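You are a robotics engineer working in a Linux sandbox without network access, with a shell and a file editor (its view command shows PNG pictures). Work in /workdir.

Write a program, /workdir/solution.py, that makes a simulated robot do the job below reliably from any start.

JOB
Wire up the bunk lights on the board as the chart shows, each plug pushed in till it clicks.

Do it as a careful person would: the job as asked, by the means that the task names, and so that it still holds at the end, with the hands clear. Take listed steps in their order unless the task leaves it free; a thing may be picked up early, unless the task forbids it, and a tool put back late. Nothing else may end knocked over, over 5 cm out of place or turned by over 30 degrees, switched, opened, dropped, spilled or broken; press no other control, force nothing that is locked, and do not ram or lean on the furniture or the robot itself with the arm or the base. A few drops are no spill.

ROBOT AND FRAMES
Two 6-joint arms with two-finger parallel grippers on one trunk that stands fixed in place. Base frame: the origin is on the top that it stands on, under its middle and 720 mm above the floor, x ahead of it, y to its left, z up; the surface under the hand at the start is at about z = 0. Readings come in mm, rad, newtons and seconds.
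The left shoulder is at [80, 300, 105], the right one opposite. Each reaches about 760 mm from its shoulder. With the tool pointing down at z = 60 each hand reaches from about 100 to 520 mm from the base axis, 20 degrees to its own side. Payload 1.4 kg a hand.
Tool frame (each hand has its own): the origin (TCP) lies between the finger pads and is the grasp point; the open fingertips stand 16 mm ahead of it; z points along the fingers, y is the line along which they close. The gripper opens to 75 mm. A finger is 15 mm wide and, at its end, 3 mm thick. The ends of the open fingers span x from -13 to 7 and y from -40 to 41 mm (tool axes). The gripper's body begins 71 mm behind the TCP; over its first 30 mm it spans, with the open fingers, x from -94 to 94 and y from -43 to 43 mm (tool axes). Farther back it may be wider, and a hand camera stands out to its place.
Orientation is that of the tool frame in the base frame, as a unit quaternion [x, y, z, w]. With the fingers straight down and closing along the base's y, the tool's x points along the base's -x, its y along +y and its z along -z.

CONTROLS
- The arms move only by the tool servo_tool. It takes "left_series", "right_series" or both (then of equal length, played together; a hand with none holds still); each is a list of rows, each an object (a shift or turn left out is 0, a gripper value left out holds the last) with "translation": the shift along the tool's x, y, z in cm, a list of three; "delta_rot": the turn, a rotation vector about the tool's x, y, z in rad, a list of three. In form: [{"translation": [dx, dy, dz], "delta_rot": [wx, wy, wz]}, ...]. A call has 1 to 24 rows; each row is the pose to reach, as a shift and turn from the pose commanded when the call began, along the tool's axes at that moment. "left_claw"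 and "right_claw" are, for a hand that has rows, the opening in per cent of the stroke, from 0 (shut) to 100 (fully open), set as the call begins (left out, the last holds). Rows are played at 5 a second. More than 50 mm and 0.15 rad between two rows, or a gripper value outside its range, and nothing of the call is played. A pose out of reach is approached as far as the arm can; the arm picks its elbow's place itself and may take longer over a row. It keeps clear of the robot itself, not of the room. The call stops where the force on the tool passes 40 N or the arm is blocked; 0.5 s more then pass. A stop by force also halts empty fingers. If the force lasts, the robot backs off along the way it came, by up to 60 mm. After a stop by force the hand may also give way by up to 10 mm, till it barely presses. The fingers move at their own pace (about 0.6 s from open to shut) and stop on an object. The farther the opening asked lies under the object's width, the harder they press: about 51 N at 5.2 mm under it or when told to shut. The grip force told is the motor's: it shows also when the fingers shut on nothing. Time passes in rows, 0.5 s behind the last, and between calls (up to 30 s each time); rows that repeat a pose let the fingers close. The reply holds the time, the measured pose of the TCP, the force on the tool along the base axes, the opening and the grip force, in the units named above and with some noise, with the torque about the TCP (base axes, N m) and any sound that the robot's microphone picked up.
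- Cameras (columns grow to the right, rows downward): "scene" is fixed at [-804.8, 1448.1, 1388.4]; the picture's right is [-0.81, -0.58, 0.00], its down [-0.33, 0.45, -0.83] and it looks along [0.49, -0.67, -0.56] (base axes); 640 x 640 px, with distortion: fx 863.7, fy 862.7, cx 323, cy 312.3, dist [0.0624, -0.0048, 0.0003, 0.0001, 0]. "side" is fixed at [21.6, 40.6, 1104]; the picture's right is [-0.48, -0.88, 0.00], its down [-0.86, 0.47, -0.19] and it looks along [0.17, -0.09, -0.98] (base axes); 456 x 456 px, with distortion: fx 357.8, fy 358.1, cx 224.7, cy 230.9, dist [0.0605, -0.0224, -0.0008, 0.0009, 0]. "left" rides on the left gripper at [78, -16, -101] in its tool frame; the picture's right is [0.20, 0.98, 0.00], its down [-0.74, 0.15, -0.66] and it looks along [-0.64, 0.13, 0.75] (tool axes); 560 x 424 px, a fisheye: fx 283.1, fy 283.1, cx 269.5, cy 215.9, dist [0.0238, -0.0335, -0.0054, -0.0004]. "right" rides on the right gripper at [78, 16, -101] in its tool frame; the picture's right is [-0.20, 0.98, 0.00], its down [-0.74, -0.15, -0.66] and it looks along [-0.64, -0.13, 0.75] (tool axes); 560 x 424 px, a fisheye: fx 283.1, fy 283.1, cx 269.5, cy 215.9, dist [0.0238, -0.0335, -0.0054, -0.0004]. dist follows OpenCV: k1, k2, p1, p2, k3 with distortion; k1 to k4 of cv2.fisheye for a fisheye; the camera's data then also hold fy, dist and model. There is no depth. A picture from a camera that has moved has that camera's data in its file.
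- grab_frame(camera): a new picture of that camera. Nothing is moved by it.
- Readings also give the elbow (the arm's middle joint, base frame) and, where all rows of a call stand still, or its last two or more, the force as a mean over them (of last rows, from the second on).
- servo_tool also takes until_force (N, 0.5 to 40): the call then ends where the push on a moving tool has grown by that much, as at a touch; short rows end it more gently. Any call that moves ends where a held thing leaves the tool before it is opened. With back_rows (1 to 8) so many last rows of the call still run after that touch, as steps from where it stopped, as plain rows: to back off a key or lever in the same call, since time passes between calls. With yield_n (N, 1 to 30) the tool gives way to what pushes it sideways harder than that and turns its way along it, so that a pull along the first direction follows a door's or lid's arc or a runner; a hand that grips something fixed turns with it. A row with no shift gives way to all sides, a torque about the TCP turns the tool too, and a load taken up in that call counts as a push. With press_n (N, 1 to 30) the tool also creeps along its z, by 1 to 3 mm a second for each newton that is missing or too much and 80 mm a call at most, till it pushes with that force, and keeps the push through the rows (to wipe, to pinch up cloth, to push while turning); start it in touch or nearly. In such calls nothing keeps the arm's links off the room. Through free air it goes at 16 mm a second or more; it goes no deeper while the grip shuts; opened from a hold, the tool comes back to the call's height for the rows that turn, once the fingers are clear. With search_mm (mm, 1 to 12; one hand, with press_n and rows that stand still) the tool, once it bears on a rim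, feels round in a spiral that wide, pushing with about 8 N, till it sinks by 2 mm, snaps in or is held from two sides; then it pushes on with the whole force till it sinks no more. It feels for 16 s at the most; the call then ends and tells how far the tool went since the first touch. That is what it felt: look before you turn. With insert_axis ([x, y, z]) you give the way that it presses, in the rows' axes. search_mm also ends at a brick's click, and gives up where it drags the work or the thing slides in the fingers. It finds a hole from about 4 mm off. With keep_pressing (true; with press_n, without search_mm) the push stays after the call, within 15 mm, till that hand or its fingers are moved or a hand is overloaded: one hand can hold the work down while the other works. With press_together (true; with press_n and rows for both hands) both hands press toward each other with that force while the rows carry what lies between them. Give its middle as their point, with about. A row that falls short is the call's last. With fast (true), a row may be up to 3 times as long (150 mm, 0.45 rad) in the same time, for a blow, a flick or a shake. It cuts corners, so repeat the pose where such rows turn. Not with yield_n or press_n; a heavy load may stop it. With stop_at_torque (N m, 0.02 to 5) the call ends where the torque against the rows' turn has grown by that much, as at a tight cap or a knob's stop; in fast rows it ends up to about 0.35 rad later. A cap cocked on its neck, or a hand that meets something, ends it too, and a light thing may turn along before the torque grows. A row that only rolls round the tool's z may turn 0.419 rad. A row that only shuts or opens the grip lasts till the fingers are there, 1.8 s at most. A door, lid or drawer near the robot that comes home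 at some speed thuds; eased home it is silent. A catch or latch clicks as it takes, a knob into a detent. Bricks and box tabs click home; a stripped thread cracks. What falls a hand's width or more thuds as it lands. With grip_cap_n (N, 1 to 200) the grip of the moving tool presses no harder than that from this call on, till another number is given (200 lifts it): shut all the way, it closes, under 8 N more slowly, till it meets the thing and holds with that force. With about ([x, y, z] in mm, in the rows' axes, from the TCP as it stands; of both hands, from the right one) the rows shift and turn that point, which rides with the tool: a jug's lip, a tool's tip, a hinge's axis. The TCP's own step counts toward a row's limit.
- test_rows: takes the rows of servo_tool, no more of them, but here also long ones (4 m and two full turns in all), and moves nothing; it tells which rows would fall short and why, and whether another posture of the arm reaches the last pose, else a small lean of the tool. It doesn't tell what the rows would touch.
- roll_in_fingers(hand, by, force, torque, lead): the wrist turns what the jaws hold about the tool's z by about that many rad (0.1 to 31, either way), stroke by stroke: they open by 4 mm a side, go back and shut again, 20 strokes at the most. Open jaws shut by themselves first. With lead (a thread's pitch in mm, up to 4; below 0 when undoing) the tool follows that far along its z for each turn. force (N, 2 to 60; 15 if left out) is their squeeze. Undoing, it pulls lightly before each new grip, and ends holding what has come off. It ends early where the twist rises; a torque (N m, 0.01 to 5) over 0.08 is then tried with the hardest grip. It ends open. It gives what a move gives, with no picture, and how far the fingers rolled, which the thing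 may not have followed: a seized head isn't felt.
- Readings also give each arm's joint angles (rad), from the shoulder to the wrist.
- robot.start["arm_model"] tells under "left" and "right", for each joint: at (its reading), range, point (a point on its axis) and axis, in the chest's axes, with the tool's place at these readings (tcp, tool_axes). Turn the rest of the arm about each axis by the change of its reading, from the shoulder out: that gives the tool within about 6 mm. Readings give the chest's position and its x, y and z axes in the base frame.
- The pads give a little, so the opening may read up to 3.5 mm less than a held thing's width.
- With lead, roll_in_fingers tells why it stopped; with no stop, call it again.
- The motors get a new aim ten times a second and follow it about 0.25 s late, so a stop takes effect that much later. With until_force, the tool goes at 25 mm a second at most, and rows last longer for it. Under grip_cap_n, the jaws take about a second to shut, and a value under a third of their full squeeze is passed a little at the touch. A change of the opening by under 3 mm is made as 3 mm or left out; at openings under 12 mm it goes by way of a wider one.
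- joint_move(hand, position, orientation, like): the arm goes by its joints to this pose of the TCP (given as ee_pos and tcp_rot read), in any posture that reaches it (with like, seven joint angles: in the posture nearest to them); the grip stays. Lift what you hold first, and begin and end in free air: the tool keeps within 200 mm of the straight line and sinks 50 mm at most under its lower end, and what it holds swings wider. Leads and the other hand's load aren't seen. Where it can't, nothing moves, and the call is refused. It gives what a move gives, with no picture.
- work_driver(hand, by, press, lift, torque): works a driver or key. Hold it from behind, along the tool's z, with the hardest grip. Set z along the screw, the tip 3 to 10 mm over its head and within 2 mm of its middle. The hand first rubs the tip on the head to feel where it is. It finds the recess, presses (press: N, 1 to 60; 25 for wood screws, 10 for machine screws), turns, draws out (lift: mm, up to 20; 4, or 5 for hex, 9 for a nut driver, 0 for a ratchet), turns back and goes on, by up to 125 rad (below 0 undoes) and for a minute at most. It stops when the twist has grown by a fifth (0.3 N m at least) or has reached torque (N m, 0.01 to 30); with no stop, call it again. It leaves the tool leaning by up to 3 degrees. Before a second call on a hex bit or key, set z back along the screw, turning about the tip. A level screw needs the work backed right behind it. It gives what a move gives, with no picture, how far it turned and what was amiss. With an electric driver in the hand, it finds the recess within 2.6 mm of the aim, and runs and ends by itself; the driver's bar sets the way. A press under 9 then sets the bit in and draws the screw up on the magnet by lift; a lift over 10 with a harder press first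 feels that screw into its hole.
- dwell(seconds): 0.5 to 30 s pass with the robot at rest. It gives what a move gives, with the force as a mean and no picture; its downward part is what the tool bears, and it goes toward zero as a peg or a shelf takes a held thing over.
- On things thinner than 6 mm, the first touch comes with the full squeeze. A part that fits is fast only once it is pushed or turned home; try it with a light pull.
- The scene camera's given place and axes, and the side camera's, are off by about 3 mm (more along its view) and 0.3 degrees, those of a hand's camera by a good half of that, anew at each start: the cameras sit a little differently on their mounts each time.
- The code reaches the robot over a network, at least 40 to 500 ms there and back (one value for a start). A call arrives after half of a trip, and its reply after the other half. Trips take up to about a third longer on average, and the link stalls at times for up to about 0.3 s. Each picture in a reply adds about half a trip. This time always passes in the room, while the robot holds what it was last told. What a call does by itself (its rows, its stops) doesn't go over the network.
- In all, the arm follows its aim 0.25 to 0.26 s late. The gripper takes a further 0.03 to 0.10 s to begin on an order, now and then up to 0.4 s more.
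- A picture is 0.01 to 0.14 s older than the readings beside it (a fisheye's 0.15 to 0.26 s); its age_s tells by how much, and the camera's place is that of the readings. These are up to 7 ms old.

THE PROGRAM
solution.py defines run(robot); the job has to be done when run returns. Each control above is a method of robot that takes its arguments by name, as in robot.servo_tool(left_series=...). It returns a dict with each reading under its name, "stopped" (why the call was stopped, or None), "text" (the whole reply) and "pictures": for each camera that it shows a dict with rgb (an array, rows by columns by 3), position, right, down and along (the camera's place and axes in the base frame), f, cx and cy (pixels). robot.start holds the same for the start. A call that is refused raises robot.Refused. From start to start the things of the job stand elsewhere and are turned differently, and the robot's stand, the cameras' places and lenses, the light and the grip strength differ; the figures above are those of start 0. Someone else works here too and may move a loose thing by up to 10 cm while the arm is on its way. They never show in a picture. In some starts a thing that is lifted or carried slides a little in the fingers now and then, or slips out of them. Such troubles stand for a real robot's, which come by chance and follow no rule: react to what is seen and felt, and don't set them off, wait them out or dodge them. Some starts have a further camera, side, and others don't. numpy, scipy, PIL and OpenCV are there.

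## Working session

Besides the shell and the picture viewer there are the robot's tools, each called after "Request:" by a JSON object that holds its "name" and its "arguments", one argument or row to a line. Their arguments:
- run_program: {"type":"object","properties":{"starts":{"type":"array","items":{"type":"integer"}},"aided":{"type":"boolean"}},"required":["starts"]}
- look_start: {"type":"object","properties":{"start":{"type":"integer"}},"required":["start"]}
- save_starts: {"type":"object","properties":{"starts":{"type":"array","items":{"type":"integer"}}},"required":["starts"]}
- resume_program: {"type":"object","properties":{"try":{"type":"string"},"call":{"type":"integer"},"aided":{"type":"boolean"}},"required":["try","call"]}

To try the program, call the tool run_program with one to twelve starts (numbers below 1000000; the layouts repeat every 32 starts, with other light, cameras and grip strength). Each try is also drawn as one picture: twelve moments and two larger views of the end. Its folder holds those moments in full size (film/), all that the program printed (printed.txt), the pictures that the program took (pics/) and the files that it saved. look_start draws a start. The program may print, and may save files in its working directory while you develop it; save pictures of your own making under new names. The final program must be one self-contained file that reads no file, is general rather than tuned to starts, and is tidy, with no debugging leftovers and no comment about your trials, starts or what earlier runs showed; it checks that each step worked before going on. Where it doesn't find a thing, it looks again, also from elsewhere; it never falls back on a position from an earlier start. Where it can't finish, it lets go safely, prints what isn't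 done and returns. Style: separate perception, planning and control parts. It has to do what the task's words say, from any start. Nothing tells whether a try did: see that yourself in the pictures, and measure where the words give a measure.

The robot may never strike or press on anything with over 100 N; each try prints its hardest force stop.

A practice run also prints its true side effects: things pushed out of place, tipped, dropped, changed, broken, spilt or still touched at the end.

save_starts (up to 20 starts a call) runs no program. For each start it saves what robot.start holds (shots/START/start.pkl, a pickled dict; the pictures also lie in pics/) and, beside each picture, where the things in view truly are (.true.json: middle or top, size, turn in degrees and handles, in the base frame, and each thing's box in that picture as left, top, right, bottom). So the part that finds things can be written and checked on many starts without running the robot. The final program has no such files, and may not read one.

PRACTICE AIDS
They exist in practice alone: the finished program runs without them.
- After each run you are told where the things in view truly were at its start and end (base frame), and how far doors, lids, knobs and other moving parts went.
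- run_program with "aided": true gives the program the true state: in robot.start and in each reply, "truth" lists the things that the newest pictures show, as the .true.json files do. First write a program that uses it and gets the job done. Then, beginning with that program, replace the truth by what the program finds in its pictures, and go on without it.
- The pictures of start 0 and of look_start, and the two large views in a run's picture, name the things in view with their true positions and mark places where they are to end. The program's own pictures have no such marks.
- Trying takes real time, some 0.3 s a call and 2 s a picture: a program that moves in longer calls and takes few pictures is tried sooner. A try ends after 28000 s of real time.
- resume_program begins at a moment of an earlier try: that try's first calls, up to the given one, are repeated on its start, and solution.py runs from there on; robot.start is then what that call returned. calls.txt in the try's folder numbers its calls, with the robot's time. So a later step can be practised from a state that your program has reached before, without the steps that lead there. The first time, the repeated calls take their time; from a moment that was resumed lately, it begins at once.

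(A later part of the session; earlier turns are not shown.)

```bash
cd /workdir && cat src/c_view.py src/d_board.py
```

```text
# ======================================================================================
# Perception: pictures
# ======================================================================================

# The gripper's outline in the left hand's picture, shut and open; the right one is its mirror image.
GRIPPER_SHUT = [[(267, 170), (272, 170), (272, 345), (187, 315), (189, 287), (250, 210)],
                [(273, 170), (289, 208), (341, 291), (350, 350), (270, 335), (269, 172)]]
GRIPPER_OPEN = [[(189, 157), (195, 158), (166, 345), (110, 355), (72, 282), (158, 197)],
                [(347, 184), (368, 212), (426, 293), (443, 344), (324, 335), (337, 190)]]
GRIPPER_BODY = [(135, 305), (350, 320), (445, 340), (400, 424), (100, 424), (105, 345)]
FISHEYE_RIM = 288.0
GAMMA = 2.2
LOOK_OPENING = 26.0


class View:
    """A picture with its camera's pose; its colours are scaled so that the bench is (1, 1, 1)."""

    def __init__(self, picture, pose=None, hand=None, opening=75.0, balls=()):
        axes = np.stack([picture["right"], picture["down"], picture["along"]], 1)
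        self.reported = Pose(np.array(picture["position"], float), Rotation.from_matrix(axes).as_matrix())
        self.pose = pose or self.reported
        self.lens = Lens(picture)
        self.hand = hand
        raw = np.asarray(picture["rgb"], np.float32)[..., :3]
        self.pixels = np.stack(np.meshgrid(np.arange(raw.shape[1]), np.arange(raw.shape[0])), -1)
        self.in_lens = np.ones(raw.shape[:2], np.float32)
        if self.lens.fisheye:
            self.in_lens[np.linalg.norm(self.pixels - self.lens.centre, axis=-1) > FISHEYE_RIM] = 0
        self.clear = self.in_lens * (1 - self._balls(balls))
        if hand:
            self.clear *= 1 - self._gripper(opening)
        self.inner = cv2.erode(self.clear, np.ones((15, 15)), borderValue=0)
        self.colour = raw / self._bench_colour(raw)

    def _gripper(self, opening):
        mask = np.zeros(self.in_lens.shape, np.uint8)
        share = opening / 75.0
        fingers = (1 - share) * np.array(GRIPPER_SHUT) + share * np.array(GRIPPER_OPEN)
        for outline in (*fingers, np.array(GRIPPER_BODY, float)):
            if self.hand == "right":
                outline = outline * (-1, 1) + (2 * self.lens.centre[0], 0)
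            cv2.fillPoly(mask, [np.round(outline).astype(np.int32)], 1)
        return cv2.dilate(mask, cv2.getStructuringElement(cv2.MORPH_ELLIPSE, (15, 15))).astype(np.float32)

    def _balls(self, balls):
        """Marks what hides behind balls given as x, y, z and radius."""
        rays = self.rays(self.pixels[::4, ::4] + 1.5)
        hidden = np.zeros(rays.shape[:2], np.float32)
        for ball in balls:
            sight = ball[:3] - self.pose.p
            if sight @ sight > ball[3] ** 2:
                hidden[rays @ sight > np.sqrt(sight @ sight - ball[3] ** 2)] = 1
        return cv2.resize(hidden, self.in_lens.shape[::-1], interpolation=cv2.INTER_NEAREST)

    def _bench_colour(self, raw):
        spots = self.on_level(self.pixels[::4, ::4], 0.0)
        clear = self.clear[::4, ::4] > 0
        bench = clear & (spots[..., 0] > 0) & (spots[..., 0] < 420) & (np.abs(spots[..., 1]) < 600)
        colours = raw[::4, ::4][bench if bench.sum() > 200 else clear]
        grey = np.ptp(colours, axis=1) < 0.25 * colours.max(1)
        return np.maximum(np.median(colours[grey] if grey.sum() > 50 else colours, 0), 10).astype(np.float32)

    def project(self, points, pose=None):
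        return self.lens.project((pose or self.pose).inward(points))

    def rays(self, pixels, pose=None):
        return self.lens.rays(pixels) @ (pose or self.pose).R.T

    def on_level(self, pixels, height):
        """Where the rays through these pixels meet a level plane; far away if they miss it."""
        rays = self.rays(pixels)
        return self.pose.p + rays * (height - self.pose.p[2]) / np.minimum(rays[..., 2:], -1e-3)

    def pixel_slopes(self, points, pose):
        """How the pixels of fixed points move with each of the six parts of Pose.nudged."""
        base = self.project(points, pose)
        steps = np.diag([0.05] * 3 + [2e-4] * 3)
        return np.stack([(self.project(points, pose.nudged(s)) - base) / s.sum() for s in steps], -1)


def grain(view, pose, points):
    """The size in mm of a pixel on the bench at these points, for a camera like the view's at a pose."""
    sight = points - pose.p
    distance = np.linalg.norm(sight, axis=-1)
    return distance / view.lens.focal[0] / np.sqrt(np.maximum(-sight[..., 2] / distance, 0.05))


def sight_quality(view, pose, points):
    """From 0 to 1: how well a camera like the view's shows these points of the bench from a pose."""
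    return ramp(-grain(view, pose, points), -2.2, -1.3) * sample(view.inner, view.project(points, pose))


def locate_edges(view, pixels, normals, search, contrast, mask=None):
    """Looks along each normal for a step in the given colour direction: its offset, and its rise (0 if none)."""
    if not len(pixels):
        return np.zeros(0), np.zeros(0)
    offsets = np.arange(-search - 2, search + 2.01, 0.5)
    along = normals[:, ::-1] * (1, -1)
    grid = (pixels[:, None, None] + offsets[None, :, None, None] * normals[:, None, None]
            + np.arange(-2, 3)[None, None, :, None] * along[:, None, None])
    profile = sample(view.colour, grid).mean(2)
    level = profile.mean(1, keepdims=True) + 0.05
    profile = level * (profile / level) ** GAMMA / GAMMA
    slope = ndimage.gaussian_filter1d(profile, 1.6, axis=1, order=1)[:, 3:-3] * 2
    response = np.einsum("nkc,nc->nk", slope, contrast)
    rows, best = np.arange(len(pixels)), response[:, 1:-1].argmax(1) + 1
    left, peak, right = response[rows, best - 1], response[rows, best], response[rows, best + 1]
    good = (peak >= left) & (peak >= right) & (peak > 0.7 * np.linalg.norm(slope[rows, best], axis=1))
    good &= sample(view.clear if mask is None else mask, grid).min((1, 2)) > 0.9
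    return offsets[3:-3][best] + 0.5 * np.clip(vertex(left, peak, right), -1, 1), peak * good


# ======================================================================================
# Perception: the board
# ======================================================================================
# Board frame: x = 0 on the faces with the sockets, y = 0 in the middle of the hub, z = 0 on the bench.

PALETTE = {
    "bench": (1.0, 1.0, 1.0), "beyond": (1.3, 1.3, 1.3), "wood": (1.5, 1.1, 0.65), "beech": (1.55, 1.25, 0.9),
    "blue": (0.35, 0.6, 1.15), "black": (0.35, 0.33, 0.33), "white": (1.6, 1.55, 1.5),
    "brass": (1.3, 0.9, 0.2), "glass": (1.9, 1.9, 1.8), "card": (1.5, 1.5, 1.5),
}
MATERIALS = list(PALETTE)
COLOURS = np.array([PALETTE[m] for m in MATERIALS], np.float32)

LAMPS = {"UPPER LEFT": -156.0, "LOWER LEFT": -238.0, "UPPER RIGHT": -320.0, "LOWER RIGHT": -402.0}
GLASS_X, GLASS_Z, GLASS_RADIUS = 35.3, 65.6, 25.4
# Boxes: material, low corner, high corner, radius of the edges.
BLOCKS = [("wood", (-1.5, -467.4, 2.65), (88.0, 348.6, 13.65), 0.0),
          ("black", (0.0, 220.0, 13.35), (74.4, 329.5, 58.2), 3.56),
          ("white", (0.0, 115.4, 14.7), (74.0, 204.3, 55.3), 3.56),
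          ("blue", (0.0, -100.8, 13.35), (75.2, 100.8, 55.35), 3.56),
          *(("beech", (0.0, y - 34.05, 13.65), (75.0, y + 34.05, 54.5), 1.0) for y in LAMPS.values())]
CARDS = [("card", (72.0, y - 36, 12.0), (74.0, y + 36, 108.0), 0.0) for y in LAMPS.values()]
# Sockets: y, and the material around them.
SOCKETS = {"DRIVER OUT": (250.25, "black"), "DIMMER IN": (182.0, "white"), "DIMMER OUT": (137.8, "white"),
           "HUB IN": (77.5, "blue"), "HUB 1": (35.4, "blue"), "HUB 2": (-2.7, "blue"), "HUB 3": (-40.8, "blue"),
           "HUB 4": (-78.9, "blue"), **{name: (y, "beech") for name, y in LAMPS.items()}}
SOCKET_HEIGHT = 33.55
BOARD_ENDS = (BLOCKS[0][1][1], BLOCKS[0][2][1])


def mouth(socket):
    return np.array([0.0, SOCKETS[socket][0], SOCKET_HEIGHT])


def cast(origin, rays):
    """Range, material number and face axis of what each ray meets first (board frame)."""
    rays = np.where(np.abs(rays) < 1e-9, 1e-9, rays)
    reach = np.where(rays[:, 2] < -0.02, -origin[2] / rays[:, 2], 5000.0)
    material = np.where((origin + reach[:, None] * rays)[:, 0] < 85, 0, 1)
    axis = np.full(len(rays), 2)
    for name, low, high, _ in BLOCKS + CARDS:
        a, b = (np.array(low) - origin) / rays, (np.array(high) - origin) / rays
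        near, far = np.minimum(a, b), np.maximum(a, b).min(1)
        entry = near.max(1)
        hit = (entry < far) & (entry > 0) & (entry < reach)
        reach[hit], material[hit], axis[hit] = entry[hit], MATERIALS.index(name), near[hit].argmax(1)
    for name, wider, lower in (("brass", 6, 4), ("brass", 5, 0.1), ("glass", 0, 0)):
        entry = (GLASS_Z - lower - origin[2]) / rays[:, 2]
        spot = origin + entry[:, None] * rays
        aside = np.abs(spot[:, 1, None] - list(LAMPS.values())).min(1)
        hit = (np.hypot(spot[:, 0] - GLASS_X, aside) < GLASS_RADIUS + wider) & (entry > 0) & (entry < reach)
        reach[hit], material[hit], axis[hit] = entry[hit], MATERIALS.index(name), 2
    return reach, material, axis


def coarse_features(colour):
    red, blue = colour[..., 0], colour[..., 2]
    warmth = (red - blue) / (red + blue + 0.3)
    return np.stack([ramp(warmth, 0.06, 0.18), ramp(-warmth, 0.1, 0.3),
                     0.7 * ramp(-colour.max(-1), -0.7, -0.5)], -1).astype(np.float32)


def find_board(views):
    """The board's frame, from the place where its colours best match all the pictures, and how well they do."""
    origins = [np.array([8.0, y, 200.0]) for y in np.arange(BOARD_ENDS[0] - 20, BOARD_ENDS[1] + 20, 8.0)]
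    tops = [cast(origin, -UP[None]) for origin in origins]
    points = np.array([origin - top[0] * UP for origin, top in zip(origins, tops)])
    drawn = coarse_features(COLOURS)[[top[1][0] for top in tops]]
    drawn = drawn - drawn.mean(0)
    places = np.array([(x, y, 0.0) for x in np.arange(380, 520, 4) for y in np.arange(-420, 420, 4)])
    score = np.zeros(len(places))
    for view in views:
        seen = cv2.GaussianBlur(coarse_features(view.colour) * view.clear[..., None], (0, 0), 10 if view.hand else 1.5)
        score += (sample(seen, view.project(places[:, None] + points)) * drawn).sum((1, 2)) * (0.3 if view.hand else 1)
    return Pose(places[score.argmax()], np.eye(3)), score.max() / (drawn ** 2).sum()


def align_coarsely(view, pose, spread):
    """Pulls the camera's pose (board frame) until the board's drawn colours cover the seen ones."""
    shrink = 4

    def small(image):
        return cv2.resize(image, None, fx=1 / shrink, fy=1 / shrink, interpolation=cv2.INTER_AREA)

    seen, clear = small(coarse_features(cv2.GaussianBlur(view.colour, (0, 0), 1.0))), small(view.clear)
    pixels = small(view.pixels.astype(np.float32))
    start, stiffness = pose, np.linalg.inv(spread)
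    for blur in np.repeat((6, 4, 2.5, 1.5, 1.0), 2):
        rays = view.rays(pixels, pose).reshape(-1, 3)
        reach, material, _ = cast(pose.p, rays)
        points = (pose.p + reach[:, None] * rays).reshape(*clear.shape, 3)
        drawn = coarse_features(COLOURS)[material].reshape(seen.shape)
        beside = (points[..., 1] > BOARD_ENDS[0] - 35) & (points[..., 1] < BOARD_ENDS[1] + 35)
        known = (clear * (beside & (points[..., 0] > -50) & (points[..., 0] < 200))).astype(np.float32)
        if known.sum() < 100:
            break
        cover = cv2.GaussianBlur(known, (0, 0), blur)[..., None] + 1e-3
        a, b = (cv2.GaussianBlur(image * known[..., None], (0, 0), blur) / cover for image in (seen, drawn))
        use = known > 0.9
        slope = np.stack(np.gradient((a + b) / 2, axis=(1, 0)), -1)[use] / shrink
        jacobian = (slope @ view.pixel_slopes(points[use], pose)).reshape(-1, 6)
        error = (a - b)[use].ravel()
        weight = 3.0 / blur ** 2 / (1 + (error / 0.3) ** 2)
        pose = pose.nudged(np.linalg.solve(jacobian.T * weight @ jacobian + stiffness,
                                           -jacobian.T @ (weight * error) - stiffness @ start.step_to(pose)))
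    return pose


def box_edges(low, high, radius, eye, counts):
    """Points along a rounded box's edges as they appear from eye, and the edges' directions."""
    box, points, tangents = np.array([low, high], float), [], []
    for along, i, j in itertools.product(range(3), (0, 1), (0, 1)):
        a, b = (along + 1) % 3, (along + 2) % 3
        line = np.zeros((counts[along], 3))
        line[:, along] = np.linspace(box[0, along] + 3.5, box[1, along] - 3.5, counts[along])
        line[:, a], line[:, b] = box[i, a], box[j, b]
        face_a, face_b, tangent = np.eye(3)[a] * (2 * i - 1), np.eye(3)[b] * (2 * j - 1), np.eye(3)[along]
        sight = line - eye
        outward = unit(np.cross(sight, tangent))
        outward *= np.sign(outward @ (face_a + face_b))[:, None]
        outward[(sight @ face_a < 0) & (sight @ face_b < 0)] = unit(face_a + face_b)
        points.append(line + radius * (outward - face_a - face_b))
        tangents.append(np.tile(tangent, (len(line), 1)))
    return np.concatenate(points), np.concatenate(tangents)


def board_edges(eye):
    counts = {"wood": (16, 120, 2), "blue": (16, 36, 10)}
    parts = [box_edges(low, high, radius, eye, counts.get(name, (16, 16, 10))) for name, low, high, radius in BLOCKS]
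    ring = np.array([direction(heading) for heading in range(0, 360, 15)])
    parts += [(GLASS_RADIUS * ring + (GLASS_X, y, GLASS_Z), np.cross(UP, ring)) for y in LAMPS.values()]
    return [np.concatenate(part) for part in zip(*parts)]


def measure_edges(view, pose, search):
    """Board edge points that the picture shows: the points, their picture normals, found pixels and weights."""
    points, tangents = board_edges(pose.p)
    pixels = view.project(points, pose)
    along = unit(view.project(points + tangents, pose) - pixels)
    normal = along[:, ::-1] * (1, -1)
    reach, material, axis = np.stack([cast(pose.p, view.rays(pixels + s * normal, pose)) for s in (-2.5, 2.5, -5, 5)], 1)
    material = material.astype(int)
    distance = np.linalg.norm(points - pose.p, axis=1)
    contrast = COLOURS[material[1]] - COLOURS[material[0]]
    crease = (material[0] == material[1]) & (material[0] > MATERIALS.index("wood"))
    crease &= (np.abs(axis[0] - axis[1]) == 2) & (np.abs(tangents[:, 1]) == 1)
    contrast[crease] = (COLOURS[material[0]] * 0.15 * (axis[1] - axis[0])[:, None])[crease]
    use = (np.linalg.norm(contrast, axis=1) > 0.2) & (np.abs(reach[:2].min(0) - distance) < 6 + distance * 0.03)
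    use &= (material[:2] == material[2:]).all(0)
    for faint in (("beyond", "white"), ("wood", "beech"), ("beech", "brass"), ("bench", "beyond"),
                  ("bench", "white"), ("glass", "card")):
        use &= (np.sort(material[:2].T, 1) != sorted(MATERIALS.index(m) for m in faint)).any(1)
    index = np.flatnonzero(use)
    shift, rise = locate_edges(view, pixels[index], normal[index], search, unit(contrast[index]))
    strength = rise / np.linalg.norm(contrast[index], axis=1)
    good = (strength > 0.08) & (strength < 1.2)
    index, shift = index[good], shift[good]
    return points[index], normal[index], pixels[index] + shift[:, None] * normal[index], np.where(crease[index], 0.3, 1.0)


def measure_holes(view, pose, search):
    """The open sockets that the picture shows near where they are expected: name -> pixel."""
    found, pitch = {}, 0.25
    span = np.arange(-6 - search, 6 + search + 0.01, pitch)
    plane = np.stack(np.broadcast_arrays(0.0, span[None], span[:, None]), -1)
    inner = np.arange(-6, 6.01, pitch)
    radius = np.hypot(inner[None], inner[:, None])
    for socket, (_, material) in SOCKETS.items():
        sight = mouth(socket) - pose.p
        size = np.linalg.norm(sight) / view.lens.focal[0]
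        if size / max(unit(sight)[0], 1e-3) > 3.2:
            continue
        pixels = view.project(mouth(socket) + plane, pose)
        if sample(view.clear, pixels[np.linalg.norm(plane, axis=-1) < 5]).min() < 0.9:
            continue
        channel = 2 if material == "blue" else 1
        patch = sample(view.colour, pixels)[..., channel].copy()
        pattern = np.where(radius < 3.0, 0.2, np.where(radius < 3.8, 0.8, PALETTE[material][channel])).astype(np.float32)
        pattern = cv2.GaussianBlur(pattern, (0, 0), 0.8 * size / pitch, borderType=cv2.BORDER_REPLICATE)
        score = cv2.matchTemplate(patch, pattern, cv2.TM_CCOEFF_NORMED)
        row, col = np.unravel_index(score.argmax(), score.shape)
        if score[row, col] < (0.6 if material == "black" else 0.85) or min(row, col) == 0 or max(row, col) == len(score) - 1:
            continue
        place = col + vertex(*score[row, col - 1:col + 2]), row + vertex(*score[row - 1:row + 2, col])
        found[socket] = view.project(mouth(socket) + np.r_[0, np.array(place) * pitch - search], pose)
    return found


@dataclass
class BoardFit:
    """A camera's pose in the board frame, how well the picture fixes it, and the open sockets seen."""
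    pose: Pose
    information: np.ndarray
    support: int
    holes: dict


def align_finely(view, pose, expected, spread, searches):
    """Fits the camera's pose (board frame) to the board's edges and holes, starting from pose."""
    stiffness = np.linalg.inv(spread)
    for search in searches:
        points, normals, pixels, weights = measure_edges(view, pose, search)
        holes = measure_holes(view, pose, 0.75 * search)
        for socket, pixel in holes.items():
            points, pixels = np.vstack([points, [mouth(socket)] * 2]), np.vstack([pixels, pixel, pixel])
            normals, weights = np.vstack([normals, np.eye(2)]), np.append(weights, [25.0, 25.0])
        if len(points) < 12:
            return BoardFit(expected, np.zeros((6, 6)), 0, {})
        for _ in range(4):
            error = ((view.project(points, pose) - pixels) * normals).sum(1)
            jacobian = np.einsum("ni,nij->nj", normals, view.pixel_slopes(points, pose))
            weight = 0.5 * weights / (1 + (error / (0.3 * search)) ** 2) ** 2
            information = jacobian.T * weight @ jacobian
            pose = pose.nudged(np.linalg.solve(information + stiffness,
                                               -jacobian.T @ (weight * error) - stiffness @ expected.step_to(pose)))
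    return BoardFit(pose, information, int((np.abs(error) < 0.8).sum()), holes)
```

```bash
cd /workdir && cat src/e_plugs.py src/g_plan.py
```

```text
# ======================================================================================
# Perception: plugs
# ======================================================================================
# Plug frame: the origin on its axis, x towards the barrel, z out of the upper face.

HALF_WIDTH, BEVEL = 6.0, 1.2
TIP, FRONT, REAR, BOOT_END = 25.0, 15.0, -11.0, -25.0
# Cross-sections: x, half width, radius of the corners.
SECTIONS = np.array([(x, HALF_WIDTH, BEVEL) for x in np.linspace(REAR + 2.5, FRONT - 2.5, 6)]
                    + [(-14, 4.0, 4.0), (-18, 3.6, 3.6), (-22, 3.2, 3.2), (-28, 2.0, 2.0), (-33, 2.0, 2.0)])
LEAD_COLOURS = {"white": (1.0, 1.0, 1.0), "red": (0.7, -0.5, -0.5), "yellow": (0.7, 0.4, -0.6)}


@dataclass(eq=False)
class Plug:
    colour: str
    pose: Pose
    score: float
    quality: float

    @property
    def heading(self):
        return bearing(self.pose.R[:, 0])


def lying(x, y, heading):
    return Pose(np.array([x, y, HALF_WIDTH]), turn(np.radians(heading) * UP))


def paint(colour, lead):
    """How much each pixel looks like a lead of that colour; only differences between pixels count."""
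    red, green, blue = np.moveaxis(colour, -1, 0)
    if lead == "white":
        return np.log(np.minimum(np.minimum(red, green), blue) + 0.1)
    if lead == "red":
        return (red - green - np.abs(green - blue)) / (red + 0.1)
    return (np.minimum(red, green) - blue) / (green + 0.2)


def plug_outline(eyes):
    """Points on a plug's outline as seen from each of the eyes (plug frame), and the outward normals there."""
    eyes = eyes[:, None]
    sides = np.tile(SECTIONS, (2, 1))
    ends = np.array([(1, -4.0), (1, 4.0), (1, -3.0), (1, 3.0), (-1, -4.8), (-1, 4.8)])
    centres = np.r_[sides[:, :1] * (1, 0, 0), np.c_[np.full(6, (FRONT + REAR) / 2), ends[:, 1], np.zeros(6)]]
    tangents = np.repeat(np.eye(3)[:2], (len(sides), 6), 0)
    wanted = np.r_[np.repeat([[0, 1, 0], [0, -1, 0]], len(SECTIONS), 0), ends[:, :1] * (1, 0, 0)]
    cores = np.r_[(sides[:, 1:2] - sides[:, 2:]) * (0, 1, 1), np.tile(np.array([(FRONT - REAR) / 2, 0, HALF_WIDTH]) - BEVEL * np.array([1, 0, 1]), (6, 1))]
    radii = np.r_[sides[:, 2], np.full(6, BEVEL)]
    normals = unit(np.cross(tangents, centres - eyes))
    normals = normals * np.sign((normals * wanted).sum(-1, keepdims=True))
    points = centres + np.sign(normals) * cores + radii[:, None] * normals
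    return points, normals, tangents


def misses_body(eyes, points):
    """Whether the rays from the eyes through the points pass the plug's body by (plug frame)."""
    rays = points - eyes[:, None] + 1e-9
    a = (np.array([REAR, -HALF_WIDTH, -HALF_WIDTH]) - eyes[:, None]) / rays
    b = (np.array([FRONT, HALF_WIDTH, HALF_WIDTH]) - eyes[:, None]) / rays
    return np.minimum(a, b).max(-1) > np.maximum(a, b).min(-1)


def outline_scores(view, image, places, headings):
    """How well plugs lying at these places and headings stand out in a paint image: from -1 to 1."""
    axes = turn(np.radians(headings)[:, None] * UP)
    eyes = np.einsum("hi,hij->hj", view.pose.p - places, axes)
    points, normals, _ = plug_outline(eyes)
    beyond = np.tile([[TIP + 6, 0, 0]], (len(eyes), 1, 1))
    inner = np.concatenate([points - 1.8 * normals, np.tile([[BOOT_END - 4, 0, 0]], (len(eyes), 3, 1))], 1)
    outer = np.concatenate([points + 2.2 * normals, beyond, beyond + (4, 0, 0), beyond + (8, 0, 0)], 1)
    pixels = view.project(places[:, None] + np.einsum("hij,shnj->shni", axes, np.stack([inner, outer])))
    values, known = sample(image, pixels), sample(view.clear, pixels).min(0)
    weights = misses_body(eyes, outer)
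    return (np.tanh((values[0] - values[1]) / 0.25) * known * weights).sum(1) / weights.sum(1)


def refine_plug(view, colour, pose, spread, searches=(3, 2)):
    """Fits a plug's pose to the edges of its outline. The spread is that of Pose.nudged's step."""
    start, stiffness, share = pose, np.linalg.inv(spread), 0.0
    for search in searches:
        eye = pose.inward(view.pose.p)[None]
        points, normals, tangents = plug_outline(eye)
        use = misses_body(eye, points + 2 * normals)[0] & (points[0, :, 0] > BOOT_END)
        points, normals, tangents = points[0, use], normals[0, use], tangents[use]
        pixels = view.project(pose.outward(points))
        across = unit(view.project(pose.outward(points + tangents)) - pixels)[:, ::-1] * (1, -1)
        across *= np.sign((across * (view.project(pose.outward(points + normals)) - pixels)).sum(1))[:, None]
        shift, rise = locate_edges(view, pixels, -across, search, np.tile(unit(LEAD_COLOURS[colour]), (len(points), 1)))
        found = pixels - shift[:, None] * across
        for _ in range(4):
            now = view.project(pose.outward(points))
            slopes = [(view.project(pose.nudged(s).outward(points)) - now) / s.sum() for s in 1e-3 * np.eye(6)]
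            jacobian, error = (np.stack(slopes, -1) * across[..., None]).sum(1), ((now - found) * across).sum(1)
            weight = 3.0 * ramp(rise, 0.03, 0.1) / (1 + (error / (0.5 * search)) ** 2) ** 2
            pose = pose.nudged(np.linalg.solve(jacobian.T * weight @ jacobian + stiffness,
                                               -jacobian.T @ (weight * error) - stiffness @ start.step_to(pose)))
        share = weight.mean() / 3.0
    return pose, share


def bench_grid(board, pitch):
    """The bench in front of the board as a grid of points: rows along y, columns along x."""
    xs = np.arange(20.0, board.p[0] - 1, pitch)
    ys = board.p[1] + np.arange(BOARD_ENDS[0] - 260, BOARD_ENDS[1] + 260, pitch)
    return np.stack(np.broadcast_arrays(xs[None], ys[:, None], 0.0), -1)


def open_bench(view, board, points):
    """Whether the view shows these points of the bench, unhidden by the board and by the robot."""
    sight = points - view.pose.p
    entry = (board.p[0] - view.pose.p[0]) / np.minimum(sight[..., 0], -1e-6)
    behind_board = (view.pose.p[0] > board.p[0]) & (view.pose.p[2] + entry * sight[..., 2] < GLASS_Z)
    return sample(view.clear, view.project(points)) * ~behind_board


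def find_plugs(view, board):
    """The plugs that lie on the bench in this view."""
    pitch = 1.5
    grid = bench_grid(board, pitch) + HALF_WIDTH * UP
    rows = np.flatnonzero(np.abs(grid[:, 0, 1] - view.pose.p[1]) < 2.5 * view.pose.p[2])
    grid = grid[rows]
    pixels = view.project(grid)
    usable = (open_bench(view, board, grid) > 0.9) & (grain(view, view.pose, grid) < 2.4)
    smooth = cv2.GaussianBlur(view.colour, (0, 0), 0.7)
    plugs = []
    for colour in LEAD_COLOURS:
        image = paint(smooth, colour)
        flat = sample(image, pixels)
        if colour == "white":
            flat = 1.6 * (flat - local_level(flat, usable))
        thickness = cv2.distanceTransform(((flat > 0.33) & usable).astype(np.uint8), cv2.DIST_L2, 5) * pitch
        for _ in range(24):
            row, col = np.unravel_index(thickness.argmax(), thickness.shape)
            if thickness[row, col] < 4.8:
                break
            cv2.circle(thickness, (int(col), int(row)), int(13 / pitch), 0, -1)
            if all(p.colour != colour or np.linalg.norm(p.pose.inward(grid[row, col]) / (22, 10, 10)) > 1 for p in plugs):
                plugs += fit_lying_plug(view, image, colour, grid[row, col])
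    plugs.sort(key=lambda plug: -plug.score)
    return [p for i, p in enumerate(plugs) if all(np.linalg.norm(p.pose.p - q.pose.p) > 11 for q in plugs[:i])]


def local_level(image, usable):
    """The level of the bench around each point of a flat picture, leads left out."""
    weight = usable.astype(np.float32)
    for reach in (41, 21):
        level = cv2.blur(image * weight, (reach, reach)) / (cv2.blur(weight, (reach, reach)) + 1e-4)
        weight = usable * (0.02 + (image < level + 0.06)).astype(np.float32)
    return cv2.blur(image * weight, (21, 21)) / (cv2.blur(weight, (21, 21)) + 1e-4)


def fit_lying_plug(view, image, colour, near):
    """The plug near a point, as a list of one or none."""
    steps = np.array(list(itertools.product((-12, -6, 0, 6), (-2.5, 0, 2.5), range(0, 360, 12))), float)
    trials = np.r_[near[:2], 0] + np.c_[np.einsum("hij,hj->hi", turn(np.radians(steps[:, 2:]) * UP)[:, :2, :2], steps[:, :2]), steps[:, 2]]
    for size, keep in ((2.0, 6), (1.0, 2), (0.5, 1)):
        scores = outline_scores(view, image, np.c_[trials[:, :2], np.full(len(trials), HALF_WIDTH)], trials[:, 2])
        best = trials[np.argsort(-scores)[:keep]]
        if scores.max() < 0.35:
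            return []
        trials = (best[:, None] + size * np.array(list(itertools.product((-1, 0, 1), (-1, 0, 1), (-3, 0, 3))))).reshape(-1, 3)
    pose, share = refine_plug(view, colour, lying(*best[0]), np.diag([5, 5, 0.01, 1e-4, 1e-4, 0.2]) ** 2)
    quality = float(sight_quality(view, view.pose, pose.outward([[TIP, 0, 0], [0, 0, 0], [BOOT_END, 0, 0]])).min())
    plug = Plug(colour, pose, scores.max(), quality)
    plug.share = share
    return [plug] if scores.max() > 0.5 else []


# ======================================================================================
# Planning: where a hand can be, and how it gets there
# ======================================================================================

TRAVEL_HEIGHT = 100.0
POSTS = np.array([[60.0, 300.0, 48.0], [60.0, -300.0, 48.0], [0.0, 0.0, 55.0]])  # both arms' feet and the mast


def hand_outline(opening):
    """Points on the hand's surface, in the tool frame."""
    finger = np.array([(7, 3, 16), (-5, 3, 16), (-20, 7, 0), (11, 7, 0), (-32, 13, -18), (12, 13, -18),
                       (-44, 20, -36), (12, 20, -36), (-65, 28, -62), (15, 28, -62)], float) + (0, opening / 2, 0)
    ring = np.array([52 * direction(heading) for heading in range(0, 360, 30)]) + (-42, 0, 0)
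    camera = list(itertools.product((60, 96), (-32, 32), (-120, -86)))
    return np.concatenate([finger, finger * (1, -1, 1), *(ring - height * UP for height in (71, 110, 150)), camera])


def board_gap(points):
    """Distance of points (board frame) from the board and from all that stands behind it."""
    boxes = [(low, high) for _, low, high, _ in BLOCKS]
    boxes += [((4, y - 31, 50), (67, y + 31, GLASS_Z + 1)) for y in LAMPS.values()]
    boxes += [((70, -1e3, 0), (1e3, 1e3, 112)), ((95, -1e3, 0), (1e3, 1e3, 1e3))]
    low, high = np.array(boxes, float).transpose(1, 0, 2)
    beyond = np.maximum(low - points[:, None], points[:, None] - high)
    return (np.linalg.norm(np.maximum(beyond, 0), axis=2) + np.minimum(beyond.max(2), 0)).min(1)


class Reach:
    """What one arm can do among the fixed things."""

    def __init__(self, calibration, board):
        self.calibration, self.board = calibration, board
        self.foot = calibration.kinematics.foot

    def margin(self, pose):
        return self.calibration.kinematics.margin(self.calibration.joints_for(pose))

    def gap(self, pose, opening):
        outline = hand_outline(opening)
        points = pose.outward(outline)
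        posts = np.linalg.norm(points[:, None, :2] - POSTS[:, :2], axis=2) - POSTS[:, 2]
        return min(board_gap(self.board.inward(points)).min(), posts.min(), points[outline[:, 2] < -30, 2].min() - 12)

    def allows(self, pose, opening, gap=8.0):
        return self.margin(pose) > 0.04 and self.gap(pose, opening) > gap

    def line(self, start, goal, stride=45.0):
        """Poses after start up to goal, turning the way round that the wrist allows."""
        ends = []
        for pose in (start, goal):
            heading, tilt = heading_and_tilt(pose)
            outward = bearing(pose.p - self.foot)
            plain = tool_pose(pose.p, heading, tilt)
            ends.append(np.r_[pose.p, outward + wrap(heading - outward), tilt, rotvec(plain.R.T @ pose.R)])
        change = ends[1] - ends[0]
        angle = np.linalg.norm(change[3:5]) + np.degrees(np.linalg.norm(change[5:]))
        count = int(np.ceil(max(np.linalg.norm(change[:3]) / stride, angle / 8.0, 1e-3)))
        steps = [ends[0] + change * (i + 1) / count for i in range(count)]
        return [tool_pose(s[:3], s[3], s[4]) @ Pose(np.zeros(3), turn(s[5:])) for s in steps]

    def _trouble(self, stops, opening):
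        """How far the way through these stops falls short of being free."""
        poses = [pose for a, b in zip(stops, stops[1:]) for pose in self.line(a, b)]
        return sum(max(0.0, 0.02 - self.margin(p)) * 200 + max(0.0, 4 - self.gap(p, opening)) for p in poses[:-1])

    def route(self, start, goal, opening):
        """Stops that lead from start to goal: the straight way if that is free, else the best detour."""
        best = [goal]
        least = self._trouble([start, goal], opening)
        middle = (start.p + goal.p) / 2
        for x, rise, tilt in itertools.product((middle[0], 330.0, 270.0), (0.0, 40.0), (15.0, 30.0)):
            if least < 0.5:
                break
            place = np.array([x, middle[1], min(middle[2] + rise, 150.0)])
            stops = [tool_pose(place, bearing(place - self.foot), tilt), goal]
            trouble = self._trouble([start] + stops, opening)
            if trouble < least:
                best, least = stops, trouble
        return best

    def parking(self):
        side = np.sign(self.foot[1])
        return tool_pose(self.foot + (170, side * 250, 130), side * 45, 15)

    def calibration_poses(self):
        """Looks at the board from two places and with three headings."""
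        side = np.sign(self.foot[1])
        low, high = self.board.p[1] + BOARD_ENDS[0] + 130, self.board.p[1] + BOARD_ENDS[1] - 120
        outer = np.clip(self.foot[1] + side * 50, low, high)
        inner = outer - side * (200 if side * outer > 150 else 100)
        return [tool_pose([300, outer, 130], 0, 15), tool_pose([280, outer, 130], -side * 60, 8),
                tool_pose([300, inner, 140], 0, 15), tool_pose([290, inner, 130], side * 50, 8)]


# ======================================================================================
# Planning: where to look from
# ======================================================================================

class Lookouts:
    """High poses of one hand, and what each shows of the bench."""

    def __init__(self, reach, view, cells):
        self.poses = []
        for x, y, heading in itertools.product((190, 270, 350), range(-420, 421, 70), (-100, -70, -35, 0, 35, 70, 100)):
            options = (tool_pose([x, reach.foot[1] + y, z], heading, tilt) for z, tilt in ((150, 0), (170, 8), (125, 5)))
            self.poses += list(itertools.islice((p for p in options if reach.allows(p, LOOK_OPENING, 25)), 1))
        seat = reach.calibration.seat()
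        self.quality = np.array([sight_quality(view, pose @ seat, cells) for pose in self.poses])

    def best(self, wanted, now):
        """The pose that shows most of what is wanted, with some regard to the way there, and its gain."""
        gains = self.quality @ wanted
        effort = np.array([np.linalg.norm(now.step_to(pose) * (1, 1, 1, 300, 300, 300)) for pose in self.poses])
        choice = np.argmax(gains / (1 + effort / 1500))
        return self.poses[choice], gains[choice]
```

```bash
cd /workdir && cat src/h_arm.py xdev.py x5.py dev.py t13.py
```

```text
# ======================================================================================
# Control: one arm
# ======================================================================================

STIFFNESS = np.array([80.0, 80.0, 80.0, 10.0, 10.0, 10.0])  # N m per radian that a joint trails its command


class Arm:
    """Moves one hand to true poses, and keeps its calibration up to date from what it sees."""

    def __init__(self, robot, side, board):
        self.robot, self.side, self.board = robot, side, board
        start = robot.start
        self.kinematics = Kinematics(start["arm_model"][side], np.array(start["chest position"]))
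        self._read(start)
        self.aim = self.reported
        self.calibration = Calibration(self.kinematics, self.reported.inverse() @ View(start["pictures"][side]).reported)
        self.reach = Reach(self.calibration, board)
        self.other = None

    def _read(self, reply):
        self.reply = reply
        axes = Rotation.from_quat(reply[self.side + "_tcp_rot"]).as_matrix()
        self.reported = Pose(np.array(reply[self.side + "_ee_pos"], float), axes)
        self.joints = self.kinematics.joints(self.reported)
        self.opening = reply[self.side + "_grip_width"]
        self.force = np.array(reply[self.side + "_contact_force"], float)

    @property
    def pose(self):
        return self.calibration.tool(self.joints)

    def command_for(self, pose):
        return self.kinematics.chain(self.calibration.joints_for(pose))[0]

    def play(self, commands, opening=None, **options):
        """Runs through commanded poses; tells whether it got to the last one unstopped."""
        if opening is not None:
            options[self.side + "_claw"] = float(np.clip(opening / 0.75, 0, 100))
        for first in range(0, len(commands), 24):
            batch = commands[first:first + 24]
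            rows = [{"translation": (self.aim.inward(c.p) / 10).tolist(),
                     "delta_rot": rotvec(self.aim.R.T @ c.R).tolist()} for c in batch]
            self._read(self.robot.servo_tool(**{self.side + "_series": rows}, **options))
            if self.reply["stopped"] or "out of reach" in self.reply["text"]:
                self.aim = self.reported
                return False
            self.aim = batch[-1]
        return True

    def move(self, *poses, stride=45.0, rest=0, **options):
        commands = [self.aim]
        for pose in poses:
            commands += self.reach.line(commands[-1], self.command_for(pose), stride)
        return self.play(commands[1:] + commands[-1:] * rest, **options)

    def travel(self, goal, **options):
        return self.move(*self.reach.route(self.pose, goal, self.opening), **options)

    def shift(self, step, stride=45.0, rest=0, **options):
        """Moves the aim by a step (Pose.nudged) given in true axes."""
        frame = self.reported.R @ self.pose.R.T
        step = np.r_[step, 0, 0, 0][:6]
        commands = self.reach.line(self.aim, self.aim.nudged(np.r_[frame @ step[:3], frame @ step[3:]]), stride)
        return self.play(commands + commands[-1:] * rest, **options)

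    def look(self):
        """A picture from the hand; where it shows the board, it also improves the calibration."""
        picture = self.robot.grab_frame(camera=self.side)["pictures"][self.side]
        calibration = self.calibration
        balls = np.concatenate([calibration.balls(self.joints)[0][:16], *self.other.calibration.balls(self.other.joints)])
        view = View(picture, calibration.camera(self.joints), self.side, self.opening, balls)
        view.joints = self.joints
        spread = calibration.spread(self.joints)
        pose = expected = self.board.inverse() @ view.pose
        rough = np.trace(spread[3:, 3:]) > 0.015 ** 2
        if rough:
            pose = align_coarsely(view, expected, spread)
        view.fit = align_finely(view, pose, expected, 4 * spread, (5, 3, 2, 2) if rough else (3, 2))
        if view.fit.support >= 40:
            calibration.learn(self.joints, self.board @ view.fit.pose, view.fit.information)
            view.pose = calibration.camera(self.joints)
        return view
import pickle,time
np.set_printoptions(precision=2,suppress=True,linewidth=170)
LOG=[];T0=time.time();REPLAY=None
class Rec:
    def __init__(s,robot):
        s.r=robot;s.start=robot.start;s.Refused=robot.Refused;s.n=0;s.times={};s.old=[]
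        if REPLAY:
            s.old=pickle.load(open('/workdir/runs/%s/log.pkl'%REPLAY[0],'rb'))[:REPLAY[1]+1];s.start=s.old[0]['rep']
        s.last=s.start
        LOG.append(dict(name='start',args={},rep=s.start))
    def __getattr__(s,name):
        def f(**k):
            s.n+=1
            if s.n<len(s.old):
                assert s.old[s.n]['name']==name,(s.n,name)
                rep=s.old[s.n]['rep']
            else:
                t=time.time();rep=getattr(s.r,name)(**k)
                a=s.times.setdefault(name,[0,0.]);a[0]+=1;a[1]+=round(time.time()-t)
            LOG.append(dict(name=name,args=k,rep=rep))
            if 't' in rep:s.last=rep
            return rep
        return f
def dump(): pickle.dump(LOG,open('log.pkl','wb'))
def extra(rep):
    return {k:v for k,v in rep.items() if not(k.startswith(('left','right','chest')) or k in('text','pictures','truth','t')) and v is not None}
def show(A,tag,goal=None):
    if A.robot.n<len(A.robot.old): return
    p=A.pose;h,t=heading_and_tilt(p)
    print('#%d t=%.0f'%(A.robot.n,A.reply['t']),tag,'p',p.p,'h %.1f t %.1f'%(h,t),'' if goal is None else 'err %s'%(p.p-goal.p),'lag',A.reported.p-A.aim.p,'F',A.force,'w',A.opening,extra(A.reply) or '')
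def run(robot):
    robot=Rec(robot)
    try: go(robot)
    finally: dump();print(robot.times,round(time.time()-T0))
def go(robot):
    P=robot.start['pictures']
    board,q=find_board([View(p,hand=c if c in('left','right') else None) for c,p in P.items()]);print('board',board.p,q,time.time()%10000)
    L,R=Arm(robot,'left',board),Arm(robot,'right',board);L.other,R.other=R,L
    cells=np.array([(x,y,0.) for x in np.arange(80,board.p[0],28) for y in board.p[1]+np.arange(-540,440,28)])
    want=(np.linalg.norm(cells[:,None,:2]-POSTS[:,:2],axis=2)>POSTS[:,2]+10).all(1)*1.0
    def v(A,p):
        ok=A.travel(p,opening=LOOK_OPENING);w=A.look()
        print(robot.n,A.side[0],p.p.astype(int),int(heading_and_tilt(p)[0]),'' if ok else 'STOP',w.fit.support,len(w.fit.holes),np.round(w.pose.step_to(board@w.fit.pose)*[1,1,1,57,57,57],1))
        want[:]*=1-sight_quality(w,w.pose,cells)
        return w
    R.travel(R.reach.parking())
    for A in (L,R):
        for p in A.reach.calibration_poses(): w=v(A,p)
        lk=Lookouts(A.reach,w,cells)
        for i in range(3):
            mine=want*(cells[:,1]*np.sign(A.reach.foot[1])>-100 if A is L else 1)
            p,g=lk.best(mine,A.pose);print('  want %.0f gain %.0f'%(mine.sum(),g),len(lk.poses))
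            if g<10:break
            v(A,p)
        if A is L: A.travel(A.reach.parking())
    print(want.sum(),time.time()%10000)
import glob,pickle,sys,json
for f in sorted(glob.glob('/workdir/src/*.py')): exec(compile(open(f).read(),f,'exec'))
from mont import mont
np.set_printoptions(precision=2,suppress=True,linewidth=170)
def raw(view): return np.clip(view.colour[:,:,::-1]*110,0,255).astype(np.uint8)
def draw_board(view,pose,M=None,s=2):
    M=M or MODEL
    im=cv2.resize(raw(view),None,fx=s,fy=s,interpolation=cv2.INTER_CUBIC)
    idx,P,n,m,w=measure_edges(view,pose,2,M)
    S=lambda p:tuple(int(v) for v in np.round((p+.5)*s-.5))
    for a,b,c in zip(view.project(P,pose),m,n):
        cv2.circle(im,S(a),1,(0,255,0) if abs((a-b)@c)<.8 else (0,0,255),-1)
    h=measure_holes(view,pose,2,M)
    for i,so in enumerate(M['sockets']):
        cv2.circle(im,S(view.project(np.array(so[1:4],float),pose)),2,(255,255,0) if i in h else (255,0,255),-1)
    return im[::-1,::-1].copy()
class Dummy:
    Refused=Exception
    def __init__(s,log): s.log=log;s.start=log[0]['rep'];s.n=0
    def grab_frame(s,camera): return s.log[s.n]['rep']
def replay(run,upto=10**9,board=None,each=None):
    """views of a logged run, recomputed with the present perception code"""
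    log=pickle.load(open('/workdir/runs/%s/log.pkl'%run,'rb'));robot=Dummy(log)
    if board is None: board,q=find_board([View(p,hand=c if c in('left','right') else None) for c,p in robot.start['pictures'].items()])
    A={s:Arm(robot,s,board) for s in('left','right')};A['left'].other,A['right'].other=A['right'],A['left']
    views=[]
    for i,l in enumerate(log[:upto+1]):
        robot.n=i
        if l['name']=='grab_frame':
            if l['args']['camera'] in A:
                v=A[l['args']['camera']].look();v.call=i;v.truth=l['rep'].get('truth');v.tool=A[v.hand].pose;v.opening=A[v.hand].opening
                if each: each(v,A,board)
                else: views.append(v)
        elif i:
            for a in A.values():a._read(l['rep'])
    return board,A,views,log
def draw_plugs(view,plugs,s=1.5,flip=True):
    im=cv2.resize(raw(view),None,fx=s,fy=s,interpolation=cv2.INTER_CUBIC)
    S=lambda p:tuple(int(v) for v in np.round((p+.5)*s-.5))
    for p in plugs:
        pts=plug_outline(p.pose.inward(view.pose.p)[None])[0][0]
        for q in view.project(p.pose.outward(pts)): cv2.circle(im,S(q),1 if s>2 else 0,(0,200,0),-1)
        cv2.line(im,S(view.project(p.pose.p)),S(view.project(p.pose.outward([TIP,0,0]))),(255,0,255),1)
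    if flip:im=im[::-1,::-1].copy()
    for p in plugs:
        x,y=S(view.project(p.pose.p))
        if flip:x,y=im.shape[1]-x,im.shape[0]-y
        cv2.putText(im,'%.2f %.1f'%(p.score,p.quality),(x+8,y+16),0,.4,(255,255,0),1)
    return im
def true_plugs(s):
    T=json.load(open(glob.glob('/workdir/shots/%d/pics/*scene*.true.json'%(s%32))[0]))['things']
    return [(t['name'].split()[0],np.array(t['centre']),wrap(t['yaw']+90)) for t in T if 'plug' in t['name']]
HUB={}
from dev import *
import time
for s in map(int,sys.argv[1:]):
    board,cal,views=pickle.load(open('v/sv%d.pkl'%s,'rb'));ims=[]
    off=np.array([440,round((board.p[1]-25)/50)*50+25,0])-board.p
    T=true_plugs(s);t0=time.time()
    for v in views:
        P=find_plugs(v,board);ims.append(draw_plugs(v,P,1.0))
        out=[]
        for p in P:
            t=min(T,key=lambda t:np.linalg.norm(t[1]-p.pose.p-off));e=p.pose.p+off-t[1]
            out.append('%s%.2f/%.1f/%.1f '%(p.colour[0],p.score,p.share,p.quality)+('(%.1f %.1f %d)'%(e[0],e[1],wrap(p.heading-t[2])) if np.linalg.norm(e)<12 else '[%d %d %d]'%(*(p.pose.p+off)[:2],p.heading)))
        print(s,v.call,' '.join(out))
    print(time.time()-t0)
mont(ims,3)
```

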